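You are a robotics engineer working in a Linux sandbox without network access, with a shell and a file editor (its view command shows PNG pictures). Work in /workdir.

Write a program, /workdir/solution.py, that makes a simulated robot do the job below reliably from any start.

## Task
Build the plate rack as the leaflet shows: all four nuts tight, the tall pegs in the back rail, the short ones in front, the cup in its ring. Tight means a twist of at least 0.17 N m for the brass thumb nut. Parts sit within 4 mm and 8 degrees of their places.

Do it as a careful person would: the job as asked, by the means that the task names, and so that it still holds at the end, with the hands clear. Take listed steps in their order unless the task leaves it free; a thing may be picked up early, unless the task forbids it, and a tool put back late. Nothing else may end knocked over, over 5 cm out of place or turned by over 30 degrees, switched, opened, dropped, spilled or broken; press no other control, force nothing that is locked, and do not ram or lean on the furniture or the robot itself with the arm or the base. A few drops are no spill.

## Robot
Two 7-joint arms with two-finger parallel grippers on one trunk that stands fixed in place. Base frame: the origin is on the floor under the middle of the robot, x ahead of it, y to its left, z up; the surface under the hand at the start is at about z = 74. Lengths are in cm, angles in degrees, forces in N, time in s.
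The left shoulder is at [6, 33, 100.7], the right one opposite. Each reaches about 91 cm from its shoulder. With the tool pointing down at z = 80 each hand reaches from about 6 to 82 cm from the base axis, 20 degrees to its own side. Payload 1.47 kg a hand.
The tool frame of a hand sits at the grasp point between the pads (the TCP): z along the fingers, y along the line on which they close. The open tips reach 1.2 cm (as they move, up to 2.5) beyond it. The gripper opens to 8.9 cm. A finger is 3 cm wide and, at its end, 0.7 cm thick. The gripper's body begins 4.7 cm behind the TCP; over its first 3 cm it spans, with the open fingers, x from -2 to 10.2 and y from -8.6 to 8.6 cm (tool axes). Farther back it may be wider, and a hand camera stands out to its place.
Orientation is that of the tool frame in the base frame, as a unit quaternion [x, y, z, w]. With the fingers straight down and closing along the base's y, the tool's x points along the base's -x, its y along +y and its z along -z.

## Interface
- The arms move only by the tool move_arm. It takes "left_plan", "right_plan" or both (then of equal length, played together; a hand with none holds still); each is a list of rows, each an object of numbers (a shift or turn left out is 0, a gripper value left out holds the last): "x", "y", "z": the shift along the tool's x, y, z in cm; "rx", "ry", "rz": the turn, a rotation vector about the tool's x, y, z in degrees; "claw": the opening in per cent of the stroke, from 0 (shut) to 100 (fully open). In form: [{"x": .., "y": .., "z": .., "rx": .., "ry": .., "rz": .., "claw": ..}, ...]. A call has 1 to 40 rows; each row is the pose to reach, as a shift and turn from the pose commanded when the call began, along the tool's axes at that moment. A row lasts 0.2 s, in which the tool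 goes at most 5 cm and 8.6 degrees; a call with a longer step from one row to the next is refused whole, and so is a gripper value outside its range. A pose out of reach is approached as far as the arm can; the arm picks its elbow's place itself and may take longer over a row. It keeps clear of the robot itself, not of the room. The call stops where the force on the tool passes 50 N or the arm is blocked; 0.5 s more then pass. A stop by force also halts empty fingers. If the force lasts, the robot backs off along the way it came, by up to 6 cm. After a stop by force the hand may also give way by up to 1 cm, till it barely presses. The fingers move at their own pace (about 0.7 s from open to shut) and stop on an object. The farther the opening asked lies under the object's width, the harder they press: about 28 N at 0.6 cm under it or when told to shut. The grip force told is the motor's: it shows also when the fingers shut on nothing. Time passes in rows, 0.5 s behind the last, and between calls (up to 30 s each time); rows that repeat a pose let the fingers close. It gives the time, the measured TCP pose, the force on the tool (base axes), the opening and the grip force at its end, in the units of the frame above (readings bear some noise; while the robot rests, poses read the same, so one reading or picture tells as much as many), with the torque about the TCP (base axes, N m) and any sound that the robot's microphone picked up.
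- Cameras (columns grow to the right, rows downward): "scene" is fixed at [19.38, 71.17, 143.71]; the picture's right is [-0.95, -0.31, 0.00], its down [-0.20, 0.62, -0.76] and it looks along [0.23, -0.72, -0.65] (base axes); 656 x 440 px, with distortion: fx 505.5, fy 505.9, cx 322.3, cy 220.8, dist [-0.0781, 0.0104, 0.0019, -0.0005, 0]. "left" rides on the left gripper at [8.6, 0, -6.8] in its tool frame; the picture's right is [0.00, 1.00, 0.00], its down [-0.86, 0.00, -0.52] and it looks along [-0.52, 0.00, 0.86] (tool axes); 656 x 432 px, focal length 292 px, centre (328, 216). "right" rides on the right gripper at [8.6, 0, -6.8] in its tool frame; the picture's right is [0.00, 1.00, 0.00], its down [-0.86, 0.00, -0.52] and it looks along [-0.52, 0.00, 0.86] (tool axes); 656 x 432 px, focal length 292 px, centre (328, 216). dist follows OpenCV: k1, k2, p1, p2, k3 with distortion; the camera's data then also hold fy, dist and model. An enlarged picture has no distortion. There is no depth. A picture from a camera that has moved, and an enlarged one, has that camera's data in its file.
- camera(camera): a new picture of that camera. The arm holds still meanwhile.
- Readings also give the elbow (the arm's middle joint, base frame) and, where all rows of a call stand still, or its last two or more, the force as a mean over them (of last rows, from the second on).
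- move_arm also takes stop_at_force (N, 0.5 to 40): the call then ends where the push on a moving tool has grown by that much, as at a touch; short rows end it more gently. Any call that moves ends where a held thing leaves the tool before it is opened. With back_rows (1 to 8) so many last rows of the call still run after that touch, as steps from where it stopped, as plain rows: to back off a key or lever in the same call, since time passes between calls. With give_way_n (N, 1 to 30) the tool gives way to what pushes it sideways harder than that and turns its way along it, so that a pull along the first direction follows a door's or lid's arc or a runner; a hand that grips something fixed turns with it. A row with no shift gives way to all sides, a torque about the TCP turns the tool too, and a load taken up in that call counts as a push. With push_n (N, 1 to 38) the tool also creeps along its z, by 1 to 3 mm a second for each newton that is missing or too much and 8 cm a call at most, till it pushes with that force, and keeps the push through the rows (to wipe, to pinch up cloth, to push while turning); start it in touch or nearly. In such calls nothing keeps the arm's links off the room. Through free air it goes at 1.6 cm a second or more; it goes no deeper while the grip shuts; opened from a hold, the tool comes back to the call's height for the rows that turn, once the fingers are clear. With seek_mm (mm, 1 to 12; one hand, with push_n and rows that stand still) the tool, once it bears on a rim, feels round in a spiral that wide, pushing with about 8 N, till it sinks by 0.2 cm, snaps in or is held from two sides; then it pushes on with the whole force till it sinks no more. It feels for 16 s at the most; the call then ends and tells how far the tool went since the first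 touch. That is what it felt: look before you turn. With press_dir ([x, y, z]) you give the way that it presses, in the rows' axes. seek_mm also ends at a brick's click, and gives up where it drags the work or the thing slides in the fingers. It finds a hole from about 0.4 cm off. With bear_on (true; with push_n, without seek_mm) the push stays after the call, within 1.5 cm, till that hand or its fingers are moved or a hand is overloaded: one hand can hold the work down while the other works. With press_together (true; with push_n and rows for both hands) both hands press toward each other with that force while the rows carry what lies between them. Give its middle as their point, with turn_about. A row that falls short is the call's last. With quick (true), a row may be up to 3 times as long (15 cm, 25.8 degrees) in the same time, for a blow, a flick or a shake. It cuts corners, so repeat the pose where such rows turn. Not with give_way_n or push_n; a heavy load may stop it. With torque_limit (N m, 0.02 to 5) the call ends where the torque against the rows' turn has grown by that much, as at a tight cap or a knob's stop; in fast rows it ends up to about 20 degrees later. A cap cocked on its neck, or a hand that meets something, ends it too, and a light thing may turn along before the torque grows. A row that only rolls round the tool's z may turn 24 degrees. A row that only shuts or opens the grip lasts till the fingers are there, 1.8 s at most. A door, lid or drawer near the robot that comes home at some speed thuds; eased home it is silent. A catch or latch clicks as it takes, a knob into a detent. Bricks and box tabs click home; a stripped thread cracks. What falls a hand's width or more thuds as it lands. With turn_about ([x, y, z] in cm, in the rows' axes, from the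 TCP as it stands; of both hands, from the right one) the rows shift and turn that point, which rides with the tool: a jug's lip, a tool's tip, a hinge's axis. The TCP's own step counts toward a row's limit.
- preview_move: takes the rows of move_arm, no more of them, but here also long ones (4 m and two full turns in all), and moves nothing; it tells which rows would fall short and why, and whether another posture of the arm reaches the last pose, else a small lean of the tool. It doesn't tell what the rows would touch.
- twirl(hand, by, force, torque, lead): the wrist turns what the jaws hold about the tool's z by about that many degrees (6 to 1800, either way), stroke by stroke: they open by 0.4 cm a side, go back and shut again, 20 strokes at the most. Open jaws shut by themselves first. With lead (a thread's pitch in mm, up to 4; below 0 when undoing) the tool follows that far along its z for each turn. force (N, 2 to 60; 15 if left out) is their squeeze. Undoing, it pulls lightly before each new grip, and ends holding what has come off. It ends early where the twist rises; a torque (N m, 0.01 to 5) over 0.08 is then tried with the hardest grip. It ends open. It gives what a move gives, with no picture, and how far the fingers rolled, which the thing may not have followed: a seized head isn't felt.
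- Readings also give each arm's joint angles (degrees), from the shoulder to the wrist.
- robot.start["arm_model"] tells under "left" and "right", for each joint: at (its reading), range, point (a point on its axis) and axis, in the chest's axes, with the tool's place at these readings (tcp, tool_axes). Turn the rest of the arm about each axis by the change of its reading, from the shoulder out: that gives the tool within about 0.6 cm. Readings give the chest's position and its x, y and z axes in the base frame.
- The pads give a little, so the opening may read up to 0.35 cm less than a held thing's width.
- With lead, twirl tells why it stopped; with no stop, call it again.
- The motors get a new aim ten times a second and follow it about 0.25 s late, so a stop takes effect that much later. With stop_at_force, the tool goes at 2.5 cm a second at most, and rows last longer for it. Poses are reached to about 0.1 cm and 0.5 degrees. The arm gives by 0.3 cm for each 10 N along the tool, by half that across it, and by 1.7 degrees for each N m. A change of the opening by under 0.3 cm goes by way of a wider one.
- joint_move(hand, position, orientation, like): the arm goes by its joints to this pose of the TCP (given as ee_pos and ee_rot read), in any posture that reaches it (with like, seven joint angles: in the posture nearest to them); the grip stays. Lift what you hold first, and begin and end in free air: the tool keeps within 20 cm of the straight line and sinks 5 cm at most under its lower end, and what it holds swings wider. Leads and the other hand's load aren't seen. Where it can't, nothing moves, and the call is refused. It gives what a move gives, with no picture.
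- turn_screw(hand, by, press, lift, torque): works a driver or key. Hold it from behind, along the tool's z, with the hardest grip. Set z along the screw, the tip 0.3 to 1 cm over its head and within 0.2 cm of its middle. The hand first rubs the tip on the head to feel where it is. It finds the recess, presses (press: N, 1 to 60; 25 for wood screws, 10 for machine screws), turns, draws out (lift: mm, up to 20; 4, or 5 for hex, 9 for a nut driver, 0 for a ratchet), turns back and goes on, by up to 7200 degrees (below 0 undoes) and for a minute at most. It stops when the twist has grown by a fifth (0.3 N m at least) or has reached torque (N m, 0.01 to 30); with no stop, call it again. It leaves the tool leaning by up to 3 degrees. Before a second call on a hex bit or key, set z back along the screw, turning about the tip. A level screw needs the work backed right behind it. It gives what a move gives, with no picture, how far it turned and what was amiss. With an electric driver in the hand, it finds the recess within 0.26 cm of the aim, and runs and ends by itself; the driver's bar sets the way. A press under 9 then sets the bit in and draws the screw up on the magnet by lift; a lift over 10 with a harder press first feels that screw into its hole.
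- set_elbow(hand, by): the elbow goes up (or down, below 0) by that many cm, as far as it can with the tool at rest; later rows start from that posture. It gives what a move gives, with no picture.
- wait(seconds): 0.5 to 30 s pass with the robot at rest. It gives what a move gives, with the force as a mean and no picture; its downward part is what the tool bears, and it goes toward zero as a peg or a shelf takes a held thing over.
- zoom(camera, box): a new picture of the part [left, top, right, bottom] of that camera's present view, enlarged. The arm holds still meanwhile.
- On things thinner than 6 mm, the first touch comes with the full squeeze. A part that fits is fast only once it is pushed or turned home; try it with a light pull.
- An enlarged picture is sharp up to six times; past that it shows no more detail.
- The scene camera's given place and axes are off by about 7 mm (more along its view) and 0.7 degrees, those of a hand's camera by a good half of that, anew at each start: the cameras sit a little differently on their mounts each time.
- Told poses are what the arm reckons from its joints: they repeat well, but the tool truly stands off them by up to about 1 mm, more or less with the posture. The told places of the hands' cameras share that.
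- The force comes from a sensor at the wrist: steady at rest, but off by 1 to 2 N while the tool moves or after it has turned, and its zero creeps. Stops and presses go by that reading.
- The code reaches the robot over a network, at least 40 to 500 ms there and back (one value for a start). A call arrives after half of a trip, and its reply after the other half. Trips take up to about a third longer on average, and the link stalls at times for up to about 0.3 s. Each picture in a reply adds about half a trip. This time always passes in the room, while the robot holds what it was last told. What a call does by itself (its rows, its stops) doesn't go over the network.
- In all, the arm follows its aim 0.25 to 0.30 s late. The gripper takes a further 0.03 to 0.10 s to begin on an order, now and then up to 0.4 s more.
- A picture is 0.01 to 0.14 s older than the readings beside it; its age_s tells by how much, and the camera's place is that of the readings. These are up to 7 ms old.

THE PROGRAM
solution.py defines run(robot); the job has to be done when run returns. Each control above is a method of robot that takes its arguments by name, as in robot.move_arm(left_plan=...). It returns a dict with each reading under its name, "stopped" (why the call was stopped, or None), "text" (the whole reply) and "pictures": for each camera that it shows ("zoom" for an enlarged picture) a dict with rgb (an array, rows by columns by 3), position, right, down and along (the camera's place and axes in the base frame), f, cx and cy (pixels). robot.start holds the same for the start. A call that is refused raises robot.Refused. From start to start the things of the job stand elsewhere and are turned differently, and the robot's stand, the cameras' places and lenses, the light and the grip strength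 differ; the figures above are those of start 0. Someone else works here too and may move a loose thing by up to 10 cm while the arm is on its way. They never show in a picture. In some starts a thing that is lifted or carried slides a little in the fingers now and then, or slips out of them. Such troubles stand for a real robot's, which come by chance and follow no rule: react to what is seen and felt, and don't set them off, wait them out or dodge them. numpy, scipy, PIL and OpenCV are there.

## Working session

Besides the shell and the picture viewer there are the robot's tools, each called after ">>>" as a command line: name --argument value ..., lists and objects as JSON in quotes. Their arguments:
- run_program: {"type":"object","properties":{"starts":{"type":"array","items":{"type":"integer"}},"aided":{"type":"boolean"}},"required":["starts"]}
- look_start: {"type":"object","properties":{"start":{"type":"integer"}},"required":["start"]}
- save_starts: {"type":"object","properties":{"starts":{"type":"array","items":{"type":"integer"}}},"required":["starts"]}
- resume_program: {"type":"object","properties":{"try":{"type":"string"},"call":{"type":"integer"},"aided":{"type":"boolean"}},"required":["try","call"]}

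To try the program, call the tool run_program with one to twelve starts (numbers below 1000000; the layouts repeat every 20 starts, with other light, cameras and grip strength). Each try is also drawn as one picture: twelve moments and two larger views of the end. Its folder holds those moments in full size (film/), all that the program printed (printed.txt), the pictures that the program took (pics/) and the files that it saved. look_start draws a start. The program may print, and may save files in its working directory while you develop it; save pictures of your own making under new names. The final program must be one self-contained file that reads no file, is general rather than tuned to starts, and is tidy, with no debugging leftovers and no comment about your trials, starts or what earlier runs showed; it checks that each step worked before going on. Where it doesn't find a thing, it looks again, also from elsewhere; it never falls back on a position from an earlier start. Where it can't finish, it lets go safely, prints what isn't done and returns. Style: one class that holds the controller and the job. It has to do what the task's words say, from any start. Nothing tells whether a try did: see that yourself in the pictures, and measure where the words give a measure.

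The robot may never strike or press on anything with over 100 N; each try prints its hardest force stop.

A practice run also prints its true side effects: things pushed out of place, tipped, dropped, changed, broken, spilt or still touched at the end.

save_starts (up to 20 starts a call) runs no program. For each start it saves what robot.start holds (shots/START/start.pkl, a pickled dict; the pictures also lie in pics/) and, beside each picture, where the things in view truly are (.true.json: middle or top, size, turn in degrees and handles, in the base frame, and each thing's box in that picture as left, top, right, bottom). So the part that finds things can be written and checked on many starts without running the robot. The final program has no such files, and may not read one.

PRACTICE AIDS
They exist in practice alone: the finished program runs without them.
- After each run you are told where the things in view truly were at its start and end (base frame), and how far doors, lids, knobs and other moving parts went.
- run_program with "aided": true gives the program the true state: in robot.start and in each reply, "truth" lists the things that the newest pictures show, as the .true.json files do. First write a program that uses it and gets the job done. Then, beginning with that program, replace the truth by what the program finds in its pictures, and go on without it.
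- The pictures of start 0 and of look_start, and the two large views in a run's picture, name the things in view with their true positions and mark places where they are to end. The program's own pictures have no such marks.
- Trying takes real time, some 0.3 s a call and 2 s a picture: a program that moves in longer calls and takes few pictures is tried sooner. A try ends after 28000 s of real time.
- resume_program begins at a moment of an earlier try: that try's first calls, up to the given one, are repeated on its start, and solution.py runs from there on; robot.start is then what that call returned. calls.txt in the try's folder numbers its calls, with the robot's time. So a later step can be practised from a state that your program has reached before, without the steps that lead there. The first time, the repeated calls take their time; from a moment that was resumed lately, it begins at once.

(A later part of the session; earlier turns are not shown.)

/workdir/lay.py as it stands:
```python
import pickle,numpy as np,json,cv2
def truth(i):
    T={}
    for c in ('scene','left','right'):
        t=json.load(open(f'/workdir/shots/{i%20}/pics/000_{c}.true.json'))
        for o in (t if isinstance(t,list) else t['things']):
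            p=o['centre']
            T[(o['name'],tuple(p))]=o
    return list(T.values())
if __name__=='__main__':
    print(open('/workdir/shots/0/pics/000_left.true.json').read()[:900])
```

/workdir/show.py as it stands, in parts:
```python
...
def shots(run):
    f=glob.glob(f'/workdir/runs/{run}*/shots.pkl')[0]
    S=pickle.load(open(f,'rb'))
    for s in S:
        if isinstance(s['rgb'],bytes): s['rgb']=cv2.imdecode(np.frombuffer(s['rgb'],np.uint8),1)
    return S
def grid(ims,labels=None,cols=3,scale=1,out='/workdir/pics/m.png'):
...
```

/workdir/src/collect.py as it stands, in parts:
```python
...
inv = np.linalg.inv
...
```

View /workdir/pics/m.png

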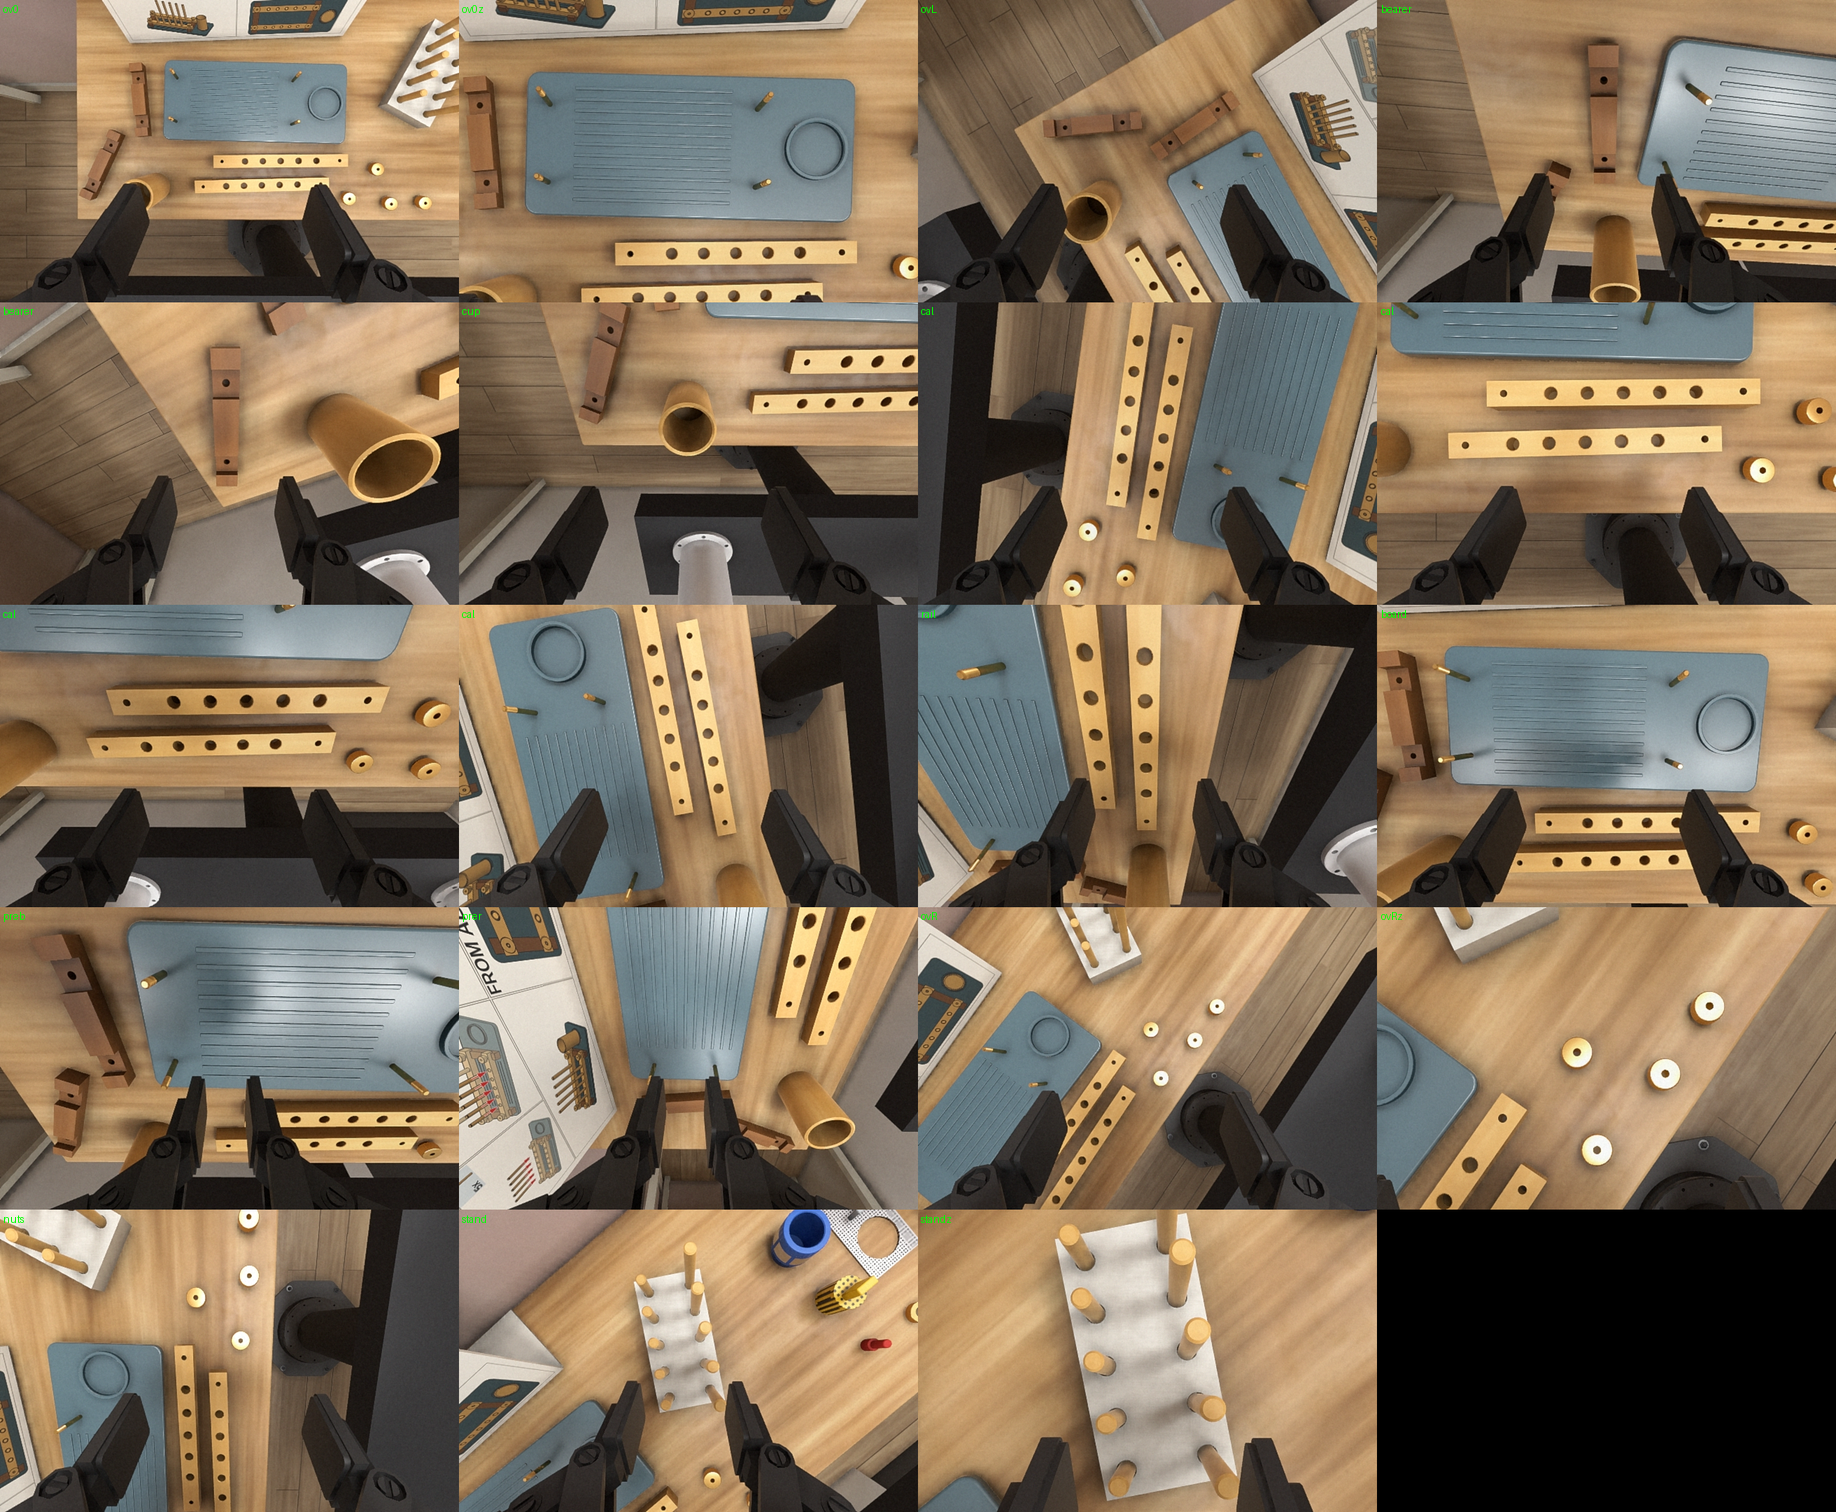

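```bash
cd /workdir && cat > src/vision.py <<'E'
"""Builds the plate rack: bearers, rails, nuts, tall pegs, short pegs, cup.

Lengths are in cm, angles in degrees.  A pose is a 4 x 4 matrix; a part's own frame has its origin
under the part's middle and x along its length.  A stance is (x, y, z, yaw, tilt) of a hand: yaw is
the heading of its camera side, and tilt leans the fingers toward that side.
"""
from itertools import combinations, product
from types import SimpleNamespace as Record

import cv2
import numpy as np
from numpy.linalg import inv, norm
from scipy.ndimage import gaussian_filter1d
from scipy.optimize import least_squares
from scipy.spatial.transform import Rotation

# The kit.  The board's origin lies amid its four studs, with x toward the ring.
TABLE = 74.0
BOARD_TOP, NOTCH_FLOOR, STUD_TOP = 1.2, 1.2, 5.5
STUD_X, STUD_Y, RING_X, BOARD_MIDDLE = 11.2, 4.2, 17.6, 4.0
PEG_HOLES, PEG_HOLE_DEPTH = (-6.8, -3.4, 0.0, 3.4, 6.8), 1.65
STAND_SLOTS, STAND_ROWS, STAND_FLOOR = (-7.2, -3.6, 0.0, 3.6, 7.2), {'tall peg': -2.8, 'short peg': 2.8}, 0.4
SIZE = {'board': (35.4, 15.4, 1.2), 'stand': (18.0, 9.0, 2.4), 'bearer': (14.0, 2.4, 2.0),
        'rail': (25.6, 2.4, 2.0), 'nut': (2.4, 2.4, 1.47), 'cup': (5.6, 5.6, 9.0),
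        'tall peg': (1.2, 1.2, 11.5), 'short peg': (1.2, 1.2, 7.0)}

# How the colour inside an edge differs from that outside.
DARK, BLUE, WARM, PALE, ANY = (-.7, -.6, -.3), (-1, 0, 1), (1, 0, -1), (0, .3, .9), (0, 0, 0)


def pose(place=(0, 0, 0), turn=(0, 0, 0)):
    result = np.eye(4)
    result[:3, :3] = Rotation.from_rotvec(np.radians(turn)).as_matrix()
    result[:3, 3] = place
    return result


def place_and_turn(frame):
    return np.r_[frame[:3, 3], Rotation.from_matrix(frame[:3, :3]).as_rotvec(degrees=True)]


def apply(frame, points):
    return np.asarray(points, float) @ frame[:3, :3].T + frame[:3, 3]


def heading(vector):
    return np.degrees(np.arctan2(vector[1], vector[0]))


def wrap(angle, period=360):
    return (angle + period / 2) % period - period / 2


def tool_pose(stance):
    return pose(stance[:3], (0, 0, stance[3])) @ np.diag([1., -1, -1, 1]) @ pose(turn=(0, stance[4], 0))


def corners(xs, ys, zs):
    return np.array(list(product(xs, ys, zs)), float)


def finger_reach(opening):
    """How far the fingertips stand beyond the TCP."""
    return np.interp(opening, (0, 2.5, 4.5, 6.5, 8.9), (2.5, 2.5, 2.35, 2.0, 1.2))


def hull(kind):
    """Points round a part, in its own frame."""
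    length, width, height = SIZE[kind]
    if length != width:
        return corners(np.linspace(-length / 2, length / 2, 9), (-width / 2, width / 2), (0, height))
    return np.vstack([circle((0, 0, z), width / 2, ANY, 12)[:, :3] for z in (0, height / 2, height)])


# Edge models: each row is a point, the edge's direction (inside to its left) and a colour cue.

def circle(middle, radius, cue, count=24):
    angle = np.arange(count) * 2 * np.pi / count
    cos, sin, zero = np.cos(angle), np.sin(angle), 0 * angle
    return np.c_[np.c_[cos, sin, zero] * radius + middle, -sin, cos, zero, np.tile(cue, (count, 1))]


def line(start, end, cue, step=0.5, spare=0.2):
    way = np.subtract(end, start)
    length = norm(way)
    along = np.linspace(spare, length - spare, max(2, int(length / step)))[:, None]
    return np.c_[start + along * way / length, np.tile(np.r_[way / length, cue], (len(along), 1))]


def rectangle(x0, x1, half, z, cue, step=0.5, spare=0.3):
    ends = [(x0, -half, z), (x1, -half, z), (x1, half, z), (x0, half, z)]
    return np.vstack([line(ends[i - 1], ends[i], cue, step, spare) for i in range(4)])


def flanks(x, y, radius, z0, z1, eye, cue, step=0.3):
    """The two sides and the near half of the foot of an upright cylinder, as seen from the eye."""
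    toward = eye[:2] - (x, y)
    if norm(toward) < 3 * radius:
        return np.empty((0, 9))
    facing, half = np.radians(heading(toward)), np.arccos(radius / norm(toward))
    right, left = [(x + radius * np.cos(a), y + radius * np.sin(a)) for a in (facing + half, facing - half)]
    foot = circle((x, y, z0), radius, cue, 24 if radius > .5 else 12)
    return np.vstack([line((*right, z0), (*right, z1), cue, step), line((*left, z1), (*left, z0), cue, step),
                      foot[(foot[:, :2] - (x, y)) @ toward > .3 * radius * norm(toward)]])


def edges(kind, eye):
    """The edges by which a part is known, as seen from the eye (both in the part's frame)."""
    length, width, height = SIZE[kind]
    if kind == 'rail':
        parts = [circle((x, 0, height), .64, DARK) for x in PEG_HOLES]
        parts += [circle((x, 0, height), .36, DARK, 16) for x in (-STUD_X, STUD_X)]
    elif kind == 'bearer':
        parts = [circle((x, 0, NOTCH_FLOOR), .35, DARK, 32) for x in (-STUD_Y, STUD_Y)]
        parts += [rectangle(a, b, width / 2, height, ANY) for a, b in ((-7, -5.44), (-2.96, 2.96), (5.44, 7))]
    elif kind == 'nut':
        parts = [circle((0, 0, height), .33, DARK), circle((0, 0, height), 1.2, ANY)]
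    elif kind == 'cup':
        parts = [circle((0, 0, height), 2.37, DARK, 40), circle((0, 0, height), 2.8, ANY),
                 flanks(0, 0, 2.8, 0, height, eye, ANY, 1)]
    elif kind == 'stand':
        parts = [rectangle(-length / 2, length / 2, width / 2, height, PALE)]
    elif kind == 'board':
        parts = [rectangle(BOARD_MIDDLE - length / 2, BOARD_MIDDLE + length / 2, width / 2, height, BLUE, 1, 1.8),
                 circle((RING_X, 0, 1.8), 3.27, ANY)]
        parts += [flanks(x, y, .3, BOARD_TOP, STUD_TOP, eye, WARM)
                  for x, y in product((-STUD_X, STUD_X), (-STUD_Y, STUD_Y))]
    else:
        parts = [circle((0, 0, height - .1), .55, ANY, 16), flanks(0, 0, .6, .1, height, eye, WARM)]
    return parts


def project(view, points):
    local = apply(inv(view.camera), points)
    return view.centre + view.f * local[..., :2] / np.maximum(local[..., 2:], .5)


def colours(image, pixels):
    pixels = pixels.astype(np.float32)
    return cv2.remap(image, pixels[..., 0], pixels[..., 1], cv2.INTER_LINEAR, borderMode=cv2.BORDER_REPLICATE)


def cover(view, points):
    """Marks what lies behind these points as hidden."""
    outline = cv2.convexHull(np.clip(project(view, points), -2e4, 2e4).astype(np.int32))
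    cv2.fillConvexPoly(view.clear, outline, 0)


def shown(view, pixels):
    height, width = view.clear.shape
    u, v = np.moveaxis(np.clip(pixels + .5, 0, (width - 1, height - 1)).astype(int), -1, 0)
    return view.clear[v, u] > 0


def make_view(picture, tool, mount, opening):
    rgb = picture['rgb'].astype(np.float32)
    view = Record(rgb=rgb, tool=tool, camera=tool @ mount, f=picture['f'],
                  centre=np.array([picture['cx'], picture['cy']]) - .5, clear=np.zeros(rgb.shape[:2], np.uint8))
    view.clear[4:-4, 4:-4] = 1
    tip, inner = finger_reach(opening) + .15, opening / 2 - .1
    for side in (-1, 1):
        pad = np.vstack([corners((-1.6, 1.6), (inner, inner + .9), (tip,)),
                         corners((-1.6, 1.6), (inner, inner + 1.5), (tip - 4,))])
        link = np.vstack([corners((-1.6, 1.6), (inner, inner + 2), (tip - 4,)),
                          corners((-1.9, 1.9), (1, inner + 4.5), (tip - 7, -8))])
        for points in (pad, link):
            cover(view, apply(tool, points * (1, side, 1)))
    return view


def match_edges(view, model, frame, reach):
    """Seeks each model edge in the picture, up to reach cm across it."""
    points = apply(frame, model[:, :3])
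    pixels = project(view, points)
    seen = shown(view, pixels)
    if seen.sum() < 8:
        return None
    model, points, pixels = model[seen], points[seen], pixels[seen]
    tangent = project(view, points + .01 * model[:, 3:6] @ frame[:3, :3].T) - pixels
    tangent /= norm(tangent, axis=1, keepdims=True) + 1e-12
    inward = tangent[:, ::-1] * (1, -1)
    scale = view.f / apply(inv(view.camera), points)[:, 2]
    span = np.maximum(reach * scale, 2.5)
    blur = max(.6, .012 * np.median(scale), np.median(span) / 12)
    step = blur / 1.5
    count = int(np.percentile(span, 80) / step) + 5
    offsets = np.arange(-count, count + 1) * step
    across = pixels[:, None] + offsets[:, None] * inward[:, None]
    profile = np.mean([colours(view.rgb, across + s * blur * tangent[:, None]) for s in (-2, -1, 0, 1, 2)], axis=0)
    slope = gaussian_filter1d(profile, 1.5, axis=1, order=1) * 3.8 / (profile.mean(axis=(1, 2), keepdims=True) + 30)
    cue = model[:, 6:]
    strength = np.where(cue.any(axis=1, keepdims=True), np.einsum('nkc,nc->nk', slope, cue), norm(slope, axis=2))
    before, here, after = strength[:, :-2], strength[:, 1:-1], strength[:, 2:]
    window = np.maximum(1 - (offsets[1:-1] / (1.2 * span[:, None])) ** 2, 0)
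    merit = here * window * (here > before) * (here >= after)
    best = np.arange(len(model)), merit.argmax(axis=1)
    bend = np.minimum(before[best] - 2 * here[best] + after[best], -1e-9)
    shift = offsets[1:-1][best[1]] + step * np.clip((before[best] - after[best]) / (2 * bend), -1, 1)
    return Record(points=model[:, :3], pixels=pixels + shift[:, None] * inward, inward=inward, scale=scale,
                  weight=np.clip((merit[best] - .025) / .06, 0, 1), seen=seen)


def misfit(view, frame, match):
    """How far the matched edges lie from the model's, in pixels."""
    return np.sum((match.pixels - project(view, apply(frame, match.points))) * match.inward, axis=1)


def fit(view, kind, frame, loose=(1, 1, 0, 0, 0, 10), reaches=(.6, .3, .15, .1)):
    """Moves a part's pose onto its edges; loose says how far each of its six freedoms may be off."""
    basis, change = np.diag(loose)[np.nonzero(loose)], 0.
    change = np.zeros(len(basis))

    def moved(amounts):
        return frame @ pose(*(amounts @ basis).reshape(2, 3))

    for reach in reaches:
        eye = apply(inv(moved(change)), view.camera[:3, 3])
        match = match_edges(view, np.vstack(edges(kind, eye)), moved(change), reach)
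        if match is None:
            return Record(pose=frame, share=0, seen=0, match=None)
        noise = np.hypot(.4, .025 * match.scale)
        for narrowing in (1, .6, .35):
            error = misfit(view, moved(change), match)
            slopes = np.column_stack([(error - misfit(view, moved(change + 1e-3 * unit), match)) * 1e3
                                      for unit in np.eye(len(basis))])
            limit = np.maximum(narrowing * reach * match.scale, noise)
            weighted = slopes.T * match.weight / (1 + (error / limit) ** 2) ** 2 / (2 * limit) ** 2
            change += np.linalg.solve(weighted @ slopes + np.eye(len(basis)), weighted @ error - change)
    match.good = (abs(misfit(view, moved(change), match)) < 2.5 * noise) & (match.weight > .2)
    return Record(pose=moved(change), share=match.good.mean(), seen=match.seen.mean(), match=match)


def plan_slopes(view, z, cue, cell, blur):
    """The picture laid onto a level: the places of its cells and the cue's slope, at most 1 long."""
    middle = view.camera[:2, 3] + view.camera[:2, 2] * (view.camera[2, 3] - z)
    span = np.arange(-1, 1, cell / min(45, 1.5 * (view.camera[2, 3] - z))) * min(45, 1.5 * (view.camera[2, 3] - z))
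    places = np.stack(np.broadcast_arrays(middle[0] + span, middle[1] + span[:, None], z), axis=-1)
    pixels = project(view, places)
    tone = cv2.GaussianBlur(np.log(colours(view.rgb, pixels) + 20) @ np.float32(cue), (0, 0), blur)
    slope = np.stack(np.gradient(tone)[::-1], axis=-1) * 2.5 * blur
    return places, slope / (norm(slope, axis=2, keepdims=True) + .08) * shown(view, pixels)[..., None]


def outline_score(slope, model, cell):
    """How well the slopes point into an outline, for each place of it."""
    half = int(abs(model[:, :2]).max() / cell) + 2
    kernel = np.zeros((2 * half + 1, 2 * half + 1, 2), np.float32)
    column, row = np.round(model[:, :2].T / cell).astype(int) + half
    np.add.at(kernel, (row, column), np.c_[-model[:, 4], model[:, 3]] / len(model))
    return sum(cv2.filter2D(slope[..., i], -1, kernel[..., i], borderType=cv2.BORDER_CONSTANT) for i in (0, 1))


def peaks(score, least, apart):
    found = np.argwhere((score > least) & (score >= cv2.dilate(score, np.ones((apart, apart)))))
    return sorted(map(tuple, found), key=lambda cell: -score[cell])


def dark_rounds(view, z, radius):
    """Middles of dark round openings on a level, the clearest first."""
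    cell = .09 if radius < 1 else .14
    places, slope = plan_slopes(view, z, DARK, cell, 1.2)
    score = outline_score(slope, circle((0, 0, 0), radius, DARK, 96), cell)
    return [places[at] for at in peaks(score, .5, 9)[:40]]


def slabs(view, kind, cue):
    """Poses at which the rectangular top of a part may lie."""
    length, width, height = SIZE[kind]
    places, slope = plan_slopes(view, TABLE + height, cue, .35, 1.3)
    model, scores = rectangle(-length / 2, length / 2, width / 2, 0, cue, .3), []
    for yaw in range(0, 180, 3):
        turn = pose(turn=(0, 0, yaw))
        scores.append(outline_score(slope, np.c_[apply(turn, model[:, :3]), apply(turn, model[:, 3:6])], .35))
    yaws = 3 * np.argmax(scores, axis=0)
    return [pose((*places[at][:2], TABLE), (0, 0, yaws[at])) for at in peaks(np.max(scores, axis=0), .3, 9)[:4]]


def guesses(view, kind, level):
    """Rough poses at which a part of this kind may stand on a level."""
    height = SIZE[kind][2]
    if kind == 'board':
        return [slab @ pose(turn=(0, 0, yaw)) @ pose((-BOARD_MIDDLE, 0, 0))
                for slab in slabs(view, kind, BLUE) for yaw in (0, 180)]
    if kind == 'stand':
        return slabs(view, kind, PALE)
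    if kind in ('nut', 'cup'):
        return [pose((x, y, level)) for x, y, _ in dark_rounds(view, level + height, .33 if kind == 'nut' else 2.37)]
    z, radius, apart = (height, .64, 13.6) if kind == 'rail' else (NOTCH_FLOOR, .35, 2 * STUD_Y)
    return [pose((*(a + b)[:2] / 2, level), (0, 0, heading(b - a)))
            for a, b in combinations(dark_rounds(view, level + z, radius), 2) if abs(norm(b - a) / apart - 1) < .05]


def detect(view, kind, level=TABLE, sure=True):
    """All parts of a kind that the view shows, the clearest first."""
    loose = (1, 1, 0 if sure else 1, 0, 0 if sure or kind in ('nut', 'cup') else 1, 0 if kind in ('nut', 'cup') else 10)
    fits = [fit(view, kind, guess, loose) for guess in guesses(view, kind, level)]
    found = []
    for one in sorted(fits, key=lambda one: -one.share * one.seen):
        if one.share > .4 and one.seen > .5 and all(norm(one.pose[:2, 3] - other.pose[:2, 3]) > 1.5 for other in found):
            found.append(one)
    return found


NOMINAL_MOUNT = pose((8.65, 0, -6.76), (0, -31.13, 0)) @ pose(turn=(0, 0, 90))
E
cat > dv.py <<'E'
import sys; sys.path.insert(0,'/workdir/src')
from vision import *
import vision
from show import shots, grid
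from lay import truth
import pickle,time,glob
np.set_printoptions(linewidth=200,suppress=True,precision=3)
def mkview(s,mount=None):
    v=make_view(s,s['tool'],NOMINAL_MOUNT if mount is None else mount,s['opening']); v.tag=s['tag']; return v
def draw(v,fits=(),k=2,mask=True):
    im=v.rgb.copy()
    if mask: im[v.clear==0]=im[v.clear==0]*.7+(70,0,0)
    im=cv2.resize(im,None,fx=k,fy=k,interpolation=cv2.INTER_CUBIC).clip(0,255).astype('u1')
    for f in fits:
        m=f.match
        if m is None: continue
        for p,q,g in zip(project(v,apply(f.pose,m.points)),m.pixels,m.good):
            cv2.circle(im,tuple(int(x) for x in (p+.5)*k),1,(0,255,0) if g else (255,0,255),-1)
    return im
def tpose(o):
    n=o['name'];c=o['centre']
    if 'board' in n: return 'board',pose((c[0],c[1],74),(0,0,o['yaw']))@pose((-4,0,0))
    if 'bearer' in n: return 'bearer',pose((c[0],c[1],c[2]-1),(0,0,o['yaw']+90))
    for k in ('rail','cup','nut','tall peg','short peg'):
        if k in n: return k,pose((c[0],c[1],c[2]-SIZE[k][2]/2),(0,0,o['yaw']))
    return n,None
E
python3 - <<'E'
from dv import *
ims=[]
for st in (21,22,27,29):
    S=shots(f'008_start{st}'); v=mkview(S[0]); F=[]
    T=[tpose(o) for o in truth(st)]
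    for kind in ('board','stand','rail','bearer','nut','cup'):
        t=time.time();fs=detect(v,kind,sure=False);F+=fs
        print(st,kind,'%.1fs'%(time.time()-t),[(f.pose[:3,3].round(1).tolist(),round(float(f.share),2),round(float(f.seen),2),round(float(min([norm(f.pose[:2,3]-p[:2,3]) for k,p in T if k==kind]+[99])),1)) for f in fs])
    ims.append(draw(v,F))
grid(ims,None,2,.7)
E
```

```text
21 board 0.5s [([46.9, 28.9, 74.5], 0.99, 1.0, 0.5), ([46.7, 20.9, 74.5], 0.41, 1.0, 8.0)]
21 stand 0.3s [([51.5, -6.8, 74.7], 0.89, 0.9, 99.0)]
21 rail 0.3s [([35.8, 35.5, 74.2], 0.93, 1.0, 0.4), ([26.7, 23.1, 74.2], 0.96, 0.89, 0.5)]
21 bearer 0.2s [([58.7, 53.8, 74.4], 0.99, 1.0, 0.4), ([33.2, 54.5, 74.4], 0.97, 0.9, 0.5), ([35.6, 43.1, 74.0], 0.75, 1.0, 11.5), ([32.4, 50.1, 73.8], 0.67, 0.93, 4.5), ([35.8, 28.2, 73.9], 0.6, 1.0, 26.3), ([47.3, 40.3, 74.5], 0.58, 1.0, 18.0), ([60.1, 34.6, 74.8], 0.57, 1.0, 19.2), ([46.8, 17.4, 74.2], 0.47, 1.0, 38.4), ([54.7, 19.5, 73.6], 0.45, 1.0, 34.5), ([38.3, 17.2, 74.2], 0.41, 1.0, 37.5)]
21 nut 0.3s [([34.0, 16.9, 74.1], 1.0, 1.0, 99.0), ([60.0, 36.7, 73.8], 0.9, 1.0, 99.0), ([60.4, 39.0, 73.9], 0.88, 1.0, 99.0), ([30.9, 0.7, 74.0], 0.85, 1.0, 99.0), ([36.8, 56.7, 74.1], 0.83, 1.0, 99.0), ([62.9, 53.4, 74.1], 0.79, 1.0, 99.0), ([54.6, 54.4, 74.0], 0.77, 1.0, 99.0), ([29.5, 52.5, 74.0], 0.83, 0.88, 99.0), ([20.4, 25.9, 73.9], 0.71, 1.0, 99.0), ([11.0, 33.0, 74.1], 0.69, 1.0, 99.0), ([38.1, -13.8, 74.0], 1.0, 0.67, 99.0), ([59.7, 34.5, 74.0], 0.67, 1.0, 99.0), ([63.5, 39.4, 74.0], 0.65, 1.0, 99.0), ([35.9, 24.1, 73.9], 0.62, 1.0, 99.0), ([24.8, 34.4, 73.9], 0.62, 1.0, 99.0), ([35.6, 47.2, 73.9], 0.62, 1.0, 99.0), ([42.6, 17.5, 73.9], 0.6, 1.0, 99.0), ([57.6, 22.0, 74.2], 0.6, 1.0, 99.0), ([43.0, 40.4, 74.0], 0.58, 1.0, 99.0), ([51.5, 40.2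, 74.0], 0.58, 1.0, 99.0), ([51.0, 17.5, 74.0], 0.56, 1.0, 99.0), ([44.4, -9.2, 74.0], 0.54, 1.0, 99.0), ([63.0, 36.8, 73.9], 0.54, 1.0, 99.0), ([59.2, 41.4, 74.1], 0.46, 1.0, 99.0), ([62.7, 34.3, 73.9], 0.46, 1.0, 99.0), ([35.8, 38.9, 74.0], 0.44, 1.0, 99.0), ([35.7, 42.3, 74.1], 0.42, 1.0, 99.0), ([60.5, 30.4, 74.0], 0.42, 1.0, 99.0), ([27.1, 16.1, 73.9], 0.42, 0.9, 99.0)]
21 cup 0.1s []
22 board 0.5s [([60.2, 27.4, 74.4], 0.98, 1.0, 0.3), ([60.6, 19.4, 74.4], 0.4, 1.0, 7.8)]
22 stand 0.3s [([67.8, -5.2, 74.6], 0.87, 1.0, 99.0), ([59.5, 55.7, 74.3], 0.61, 1.0, 99.0), ([71.1, -5.1, 74.6], 0.6, 0.8, 99.0)]
22 rail 0.3s [([42.6, 24.6, 74.2], 0.93, 1.0, 0.3), ([48.2, 23.3, 74.2], 0.93, 1.0, 0.3), ([45.6, 23.9, 73.2], 0.45, 1.0, 2.8), ([44.9, 22.0, 72.5], 0.45, 1.0, 3.2), ([44.7, 25.6, 73.0], 0.43, 1.0, 2.4), ([76.4, 31.6, 74.0], 0.42, 1.0, 29.3), ([69.1, -4.7, 74.0], 0.45, 0.91, 34.7), ([72.2, 15.1, 73.8], 0.44, 0.89, 25.2), ([68.4, -6.9, 74.8], 0.42, 0.89, 36.1)]
22 bearer 0.2s [([43.4, 57.8, 74.5], 0.98, 1.0, 0.3), ([59.7, 51.5, 74.4], 0.98, 1.0, 0.3), ([48.1, 30.7, 74.1], 0.66, 1.0, 23.6), ([51.7, 36.8, 73.5], 0.64, 1.0, 16.5), ([41.4, 32.0, 73.7], 0.6, 1.0, 25.6), ([75.3, 38.8, 74.6], 0.59, 1.0, 19.9), ([59.6, 38.7, 74.3], 0.53, 1.0, 12.5), ([61.0, 16.1, 74.4], 0.48, 1.0, 35.1), ([77.1, 38.7, 74.4], 0.48, 0.95, 21.3)]
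22 nut 0.3s [([43.7, -13.2, 73.8], 1.0, 1.0, 99.0), ([52.5, -9.3, 73.7], 0.9, 1.0, 99.0), ([43.1, -0.5, 73.9], 0.83, 1.0, 99.0), ([74.8, 39.6, 74.0], 0.83, 1.0, 99.0), ([49.8, 1.3, 73.9], 0.81, 1.0, 99.0), ([55.6, 50.8, 74.0], 0.77, 1.0, 99.0), ([47.1, 59.9, 74.1], 0.77, 1.0, 99.0), ([63.9, 52.4, 74.0], 0.77, 1.0, 99.0), ([75.2, 43.1, 74.1], 0.77, 1.0, 99.0), ([39.5, 56.0, 74.1], 0.75, 1.0, 99.0), ([55.4, 38.5, 74.0], 0.69, 1.0, 99.0), ([40.9, 36.0, 73.9], 0.65, 1.0, 99.0), ([78.7, 44.2, 73.9], 0.65, 1.0, 99.0), ([29.0, 24.9, 74.0], 0.62, 1.0, 99.0), ([43.8, 13.1, 73.9], 0.68, 0.92, 99.0), ([48.1, 11.7, 73.9], 0.6, 1.0, 99.0), ([63.8, 39.0, 73.9], 0.6, 1.0, 99.0), ([73.0, 25.6, 74.0], 0.6, 1.0, 99.0), ([48.1, 34.8, 73.8], 0.58, 1.0, 99.0), ([65.2, 16.4, 74.0], 0.58, 1.0, 99.0), ([78.1, 40.2, 73.9], 0.58, 1.0, 99.0), ([65.0, -3.3, 74.0], 0.54, 1.0, 99.0), ([65.0, -9.1, 74.1], 0.52, 1.0, 99.0), ([76.5, 44.7, 74.0], 0.52, 1.0, 99.0), ([56.8, 15.8, 74.1], 0.5, 1.0, 99.0), ([48.1, 15.9, 74.0], 0.5, 1.0, 99.0), ([75.7, 34.6, 74.1], 0.44, 1.0, 99.0), ([48.0, 19.2, 74.0], 0.44, 1.0, 99.0), ([68.6, -3.1, 73.9], 0.44, 1.0, 99.0), ([43.0, 17.4, 73.9], 0.42, 1.0, 99.0)]
22 cup 0.1s [([46.4, 46.6, 74.5], 0.94, 0.79, 0.3), ([35.3, 19.3, 73.9], 0.47, 1.0, 29.2)]
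27 board 0.5s [([47.9, 11.6, 74.5], 0.97, 1.0, 0.2), ([48.0, 3.5, 74.5], 0.4, 1.0, 7.9)]
27 stand 0.3s [([43.1, -19.8, 74.8], 0.88, 1.0, 99.0), ([24.2, 19.0, 73.0], 0.63, 0.83, 99.0), ([49.2, -20.5, 74.7], 0.53, 1.0, 99.0)]
27 rail 0.3s [([27.9, 9.6, 74.2], 0.91, 1.0, 0.2), ([35.1, 11.0, 74.1], 0.87, 1.0, 0.1), ([31.5, 8.6, 73.9], 0.47, 1.0, 3.8), ([31.4, 12.0, 74.1], 0.44, 1.0, 3.7), ([58.9, 3.1, 73.7], 0.46, 0.89, 25.1)]
27 bearer 0.3s [([43.5, 35.3, 74.6], 0.97, 1.0, 0.3), ([60.5, 37.3, 74.4], 0.97, 0.97, 0.4), ([34.9, 18.5, 74.3], 0.63, 1.0, 18.7), ([27.4, 17.0, 73.7], 0.57, 1.0, 24.1), ([37.7, 25.5, 75.2], 0.55, 1.0, 11.1), ([61.3, 20.7, 74.7], 0.55, 1.0, 16.3), ([24.2, -0.5, 73.7], 0.61, 0.88, 40.4), ([47.9, 22.9, 74.2], 0.52, 1.0, 13.0), ([31.1, 19.6, 74.1], 0.5, 1.0, 19.7), ([48.3, 0.1, 74.3], 0.5, 1.0, 35.4), ([28.0, 2.0, 73.8], 0.56, 0.89, 36.5), ([31.2, 12.0, 74.1], 0.49, 1.0, 26.1), ([63.0, 20.5, 74.4], 0.49, 1.0, 16.8), ([63.9, 12.9, 73.7], 0.5, 0.95, 24.4), ([39.7, -0.1, 74.8], 0.46, 1.0, 35.4), ([31.5, 0.9, 73.9], 0.45, 1.0, 36.2), ([24.0, 3.7, 73.8], 0.45, 1.0, 36.8), ([31.7, -4.0, 74.2], 0.47, 0.88, 40.8)]
27 nut 0.3s [([35.3, -5.8, 74.0], 0.9, 1.0, 99.0), ([61.2, 22.7, 73.9], 0.83, 1.0, 99.0), ([61.6, 25.1, 73.9], 0.83, 1.0, 99.0), ([28.2, -27.2, 73.7], 0.81, 1.0, 99.0), ([42.3, 31.6, 74.0], 0.81, 1.0, 99.0), ([21.1, 15.0, 74.1], 0.79, 1.0, 99.0), ([64.4, 39.0, 74.1], 0.77, 1.0, 99.0), ([56.6, 35.7, 74.1], 0.77, 1.0, 99.0), ([44.9, 39.6, 74.1], 0.75, 1.0, 99.0), ([43.6, 22.8, 74.0], 0.75, 1.0, 99.0), ([40.7, -29.2, 73.9], 0.71, 1.0, 99.0), ([44.1, -0.1, 73.9], 0.71, 1.0, 99.0), ([46.2, 40.7, 74.0], 0.69, 1.0, 99.0), ([58.6, 7.7, 74.1], 0.67, 1.0, 99.0), ([34.6, 22.6, 74.0], 0.65, 1.0, 99.0), ([64.6, 24.5, 73.9], 0.65, 1.0, 99.0), ([35.4, -0.5, 74.0], 0.62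, 1.0, 99.0), ([20.8, 1.4, 74.0], 0.62, 1.0, 99.0), ([27.1, 21.1, 74.0], 0.6, 1.0, 99.0), ([52.1, 23.0, 74.0], 0.6, 1.0, 99.0), ([52.5, 0.3, 74.0], 0.58, 1.0, 99.0), ([40.7, 28.9, 73.9], 0.58, 1.0, 99.0), ([28.2, -2.0, 73.9], 0.69, 0.81, 99.0), ([40.1, -17.6, 74.1], 0.56, 1.0, 99.0), ([36.4, -17.2, 73.9], 0.52, 1.0, 99.0), ([63.9, 20.7, 73.9], 0.48, 1.0, 99.0), ([65.2, 9.6, 73.9], 0.46, 1.0, 99.0), ([27.8, 2.2, 73.9], 0.44, 1.0, 99.0)]
27 cup 0.1s [([46.6, -2.7, 74.2], 0.71, 1.0, 38.2), ([41.4, 27.0, 73.8], 0.49, 1.0, 12.7), ([52.6, 31.2, 73.8], 0.43, 1.0, 23.0), ([23.3, 8.1, 73.9], 0.42, 1.0, 24.2), ([59.1, 33.8, 73.7], 0.42, 1.0, 29.6), ([55.3, 31.1, 74.0], 0.4, 1.0, 25.7)]
29 board 0.6s [([55.4, 20.3, 74.0], 0.97, 1.0, 0.5), ([55.2, 12.2, 74.1], 0.42, 1.0, 8.1)]
29 stand 0.4s [([60.2, -16.4, 74.7], 0.89, 0.77, 99.0), ([40.6, 15.2, 74.2], 0.63, 0.98, 99.0), ([52.0, 8.5, 74.1], 0.52, 1.0, 99.0), ([58.9, 45.2, 74.3], 0.44, 1.0, 99.0)]
29 rail 0.3s [([43.9, 11.4, 73.7], 0.93, 1.0, 0.5), ([39.2, 15.0, 73.8], 0.93, 1.0, 0.4), ([39.0, 21.8, 73.4], 0.62, 1.0, 6.8), ([44.0, 18.2, 73.5], 0.56, 1.0, 6.0), ([40.6, 5.4, 73.4], 0.45, 0.93, 6.8)]
29 bearer 0.2s [([43.2, 46.1, 73.8], 1.0, 1.0, 0.6), ([55.7, 38.6, 73.9], 0.93, 1.0, 0.5), ([55.8, 31.6, 74.0], 0.55, 1.0, 7.1), ([71.2, 30.2, 74.3], 0.54, 1.0, 18.1), ([55.3, 8.9, 74.0], 0.48, 1.0, 29.7), ([47.6, 6.6, 74.2], 0.47, 1.0, 32.9), ([36.0, -6.3, 74.0], 0.43, 0.94, 48.9), ([39.2, -5.3, 73.4], 0.4, 0.92, 46.8)]
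29 nut 0.3s [([35.5, -16.9, 73.8], 0.9, 1.0, 99.0), ([70.7, 32.1, 74.2], 0.9, 1.0, 99.0), ([42.1, -7.8, 73.6], 0.88, 1.0, 99.0), ([36.4, -2.1, 73.8], 0.88, 1.0, 99.0), ([35.4, -10.3, 73.7], 0.85, 1.0, 99.0), ([26.0, 20.3, 74.0], 0.83, 1.0, 99.0), ([59.8, 38.8, 74.0], 0.81, 1.0, 99.0), ([46.9, 44.1, 74.0], 0.79, 1.0, 99.0), ([51.5, 38.0, 74.1], 0.79, 1.0, 99.0), ([70.4, 29.6, 74.0], 0.79, 1.0, 99.0), ([39.4, 47.7, 74.0], 0.77, 1.0, 99.0), ([71.0, 34.3, 74.0], 0.77, 1.0, 99.0), ([51.0, 9.0, 73.9], 0.75, 1.0, 99.0), ([60.0, 31.3, 73.8], 0.69, 1.0, 99.0), ([43.7, 22.7, 74.0], 0.65, 1.0, 99.0), ([51.6, 31.6, 73.9], 0.65, 1.0, 99.0), ([59.7, -20.3, 74.0], 0.65, 1.0, 99.0), ([43.9, -0.1, 73.9], 0.62, 1.0, 99.0), ([38.9, 26.3, 74.0], 0.62, 1.0, 99.0), ([56.4, -18.5, 74.1], 0.62, 1.0, 99.0), ([59.4, 9.0, 74.0], 0.56, 1.0, 99.0), ([73.9, 31.4, 74.0], 0.69, 0.81, 99.0), ([72.5, 35.8, 74.1], 0.56, 1.0, 99.0), ([68.6, 17.2, 74.0], 0.52, 1.0, 99.0), ([39.1, 7.8, 73.9], 0.5, 1.0, 99.0), ([43.8, 4.2, 74.1], 0.48, 1.0, 99.0), ([43.9, 7.5, 74.1], 0.48, 1.0, 99.0), ([62.9, -22.1, 74.0], 0.56, 0.81, 99.0), ([43.8, 10.8, 74.0], 0.46, 1.0, 99.0), ([52.8, -16.5, 74.0], 0.46, 1.0, 99.0), ([69.9, 35.9, 74.0], 0.46, 1.0, 99.0), ([71.5, 26.0, 74.0], 0.44, 1.0, 99.0), ([59.2, -13.1, 74.0], 0.42, 1.0, 99.0)]
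29 cup 0.1s [([53.2, 6.3, 74.3], 0.58, 1.0, 33.3), ([32.7, 14.8, 74.1], 0.46, 1.0, 21.9), ([40.6, 29.0, 74.3], 0.42, 1.0, 7.4)]
```

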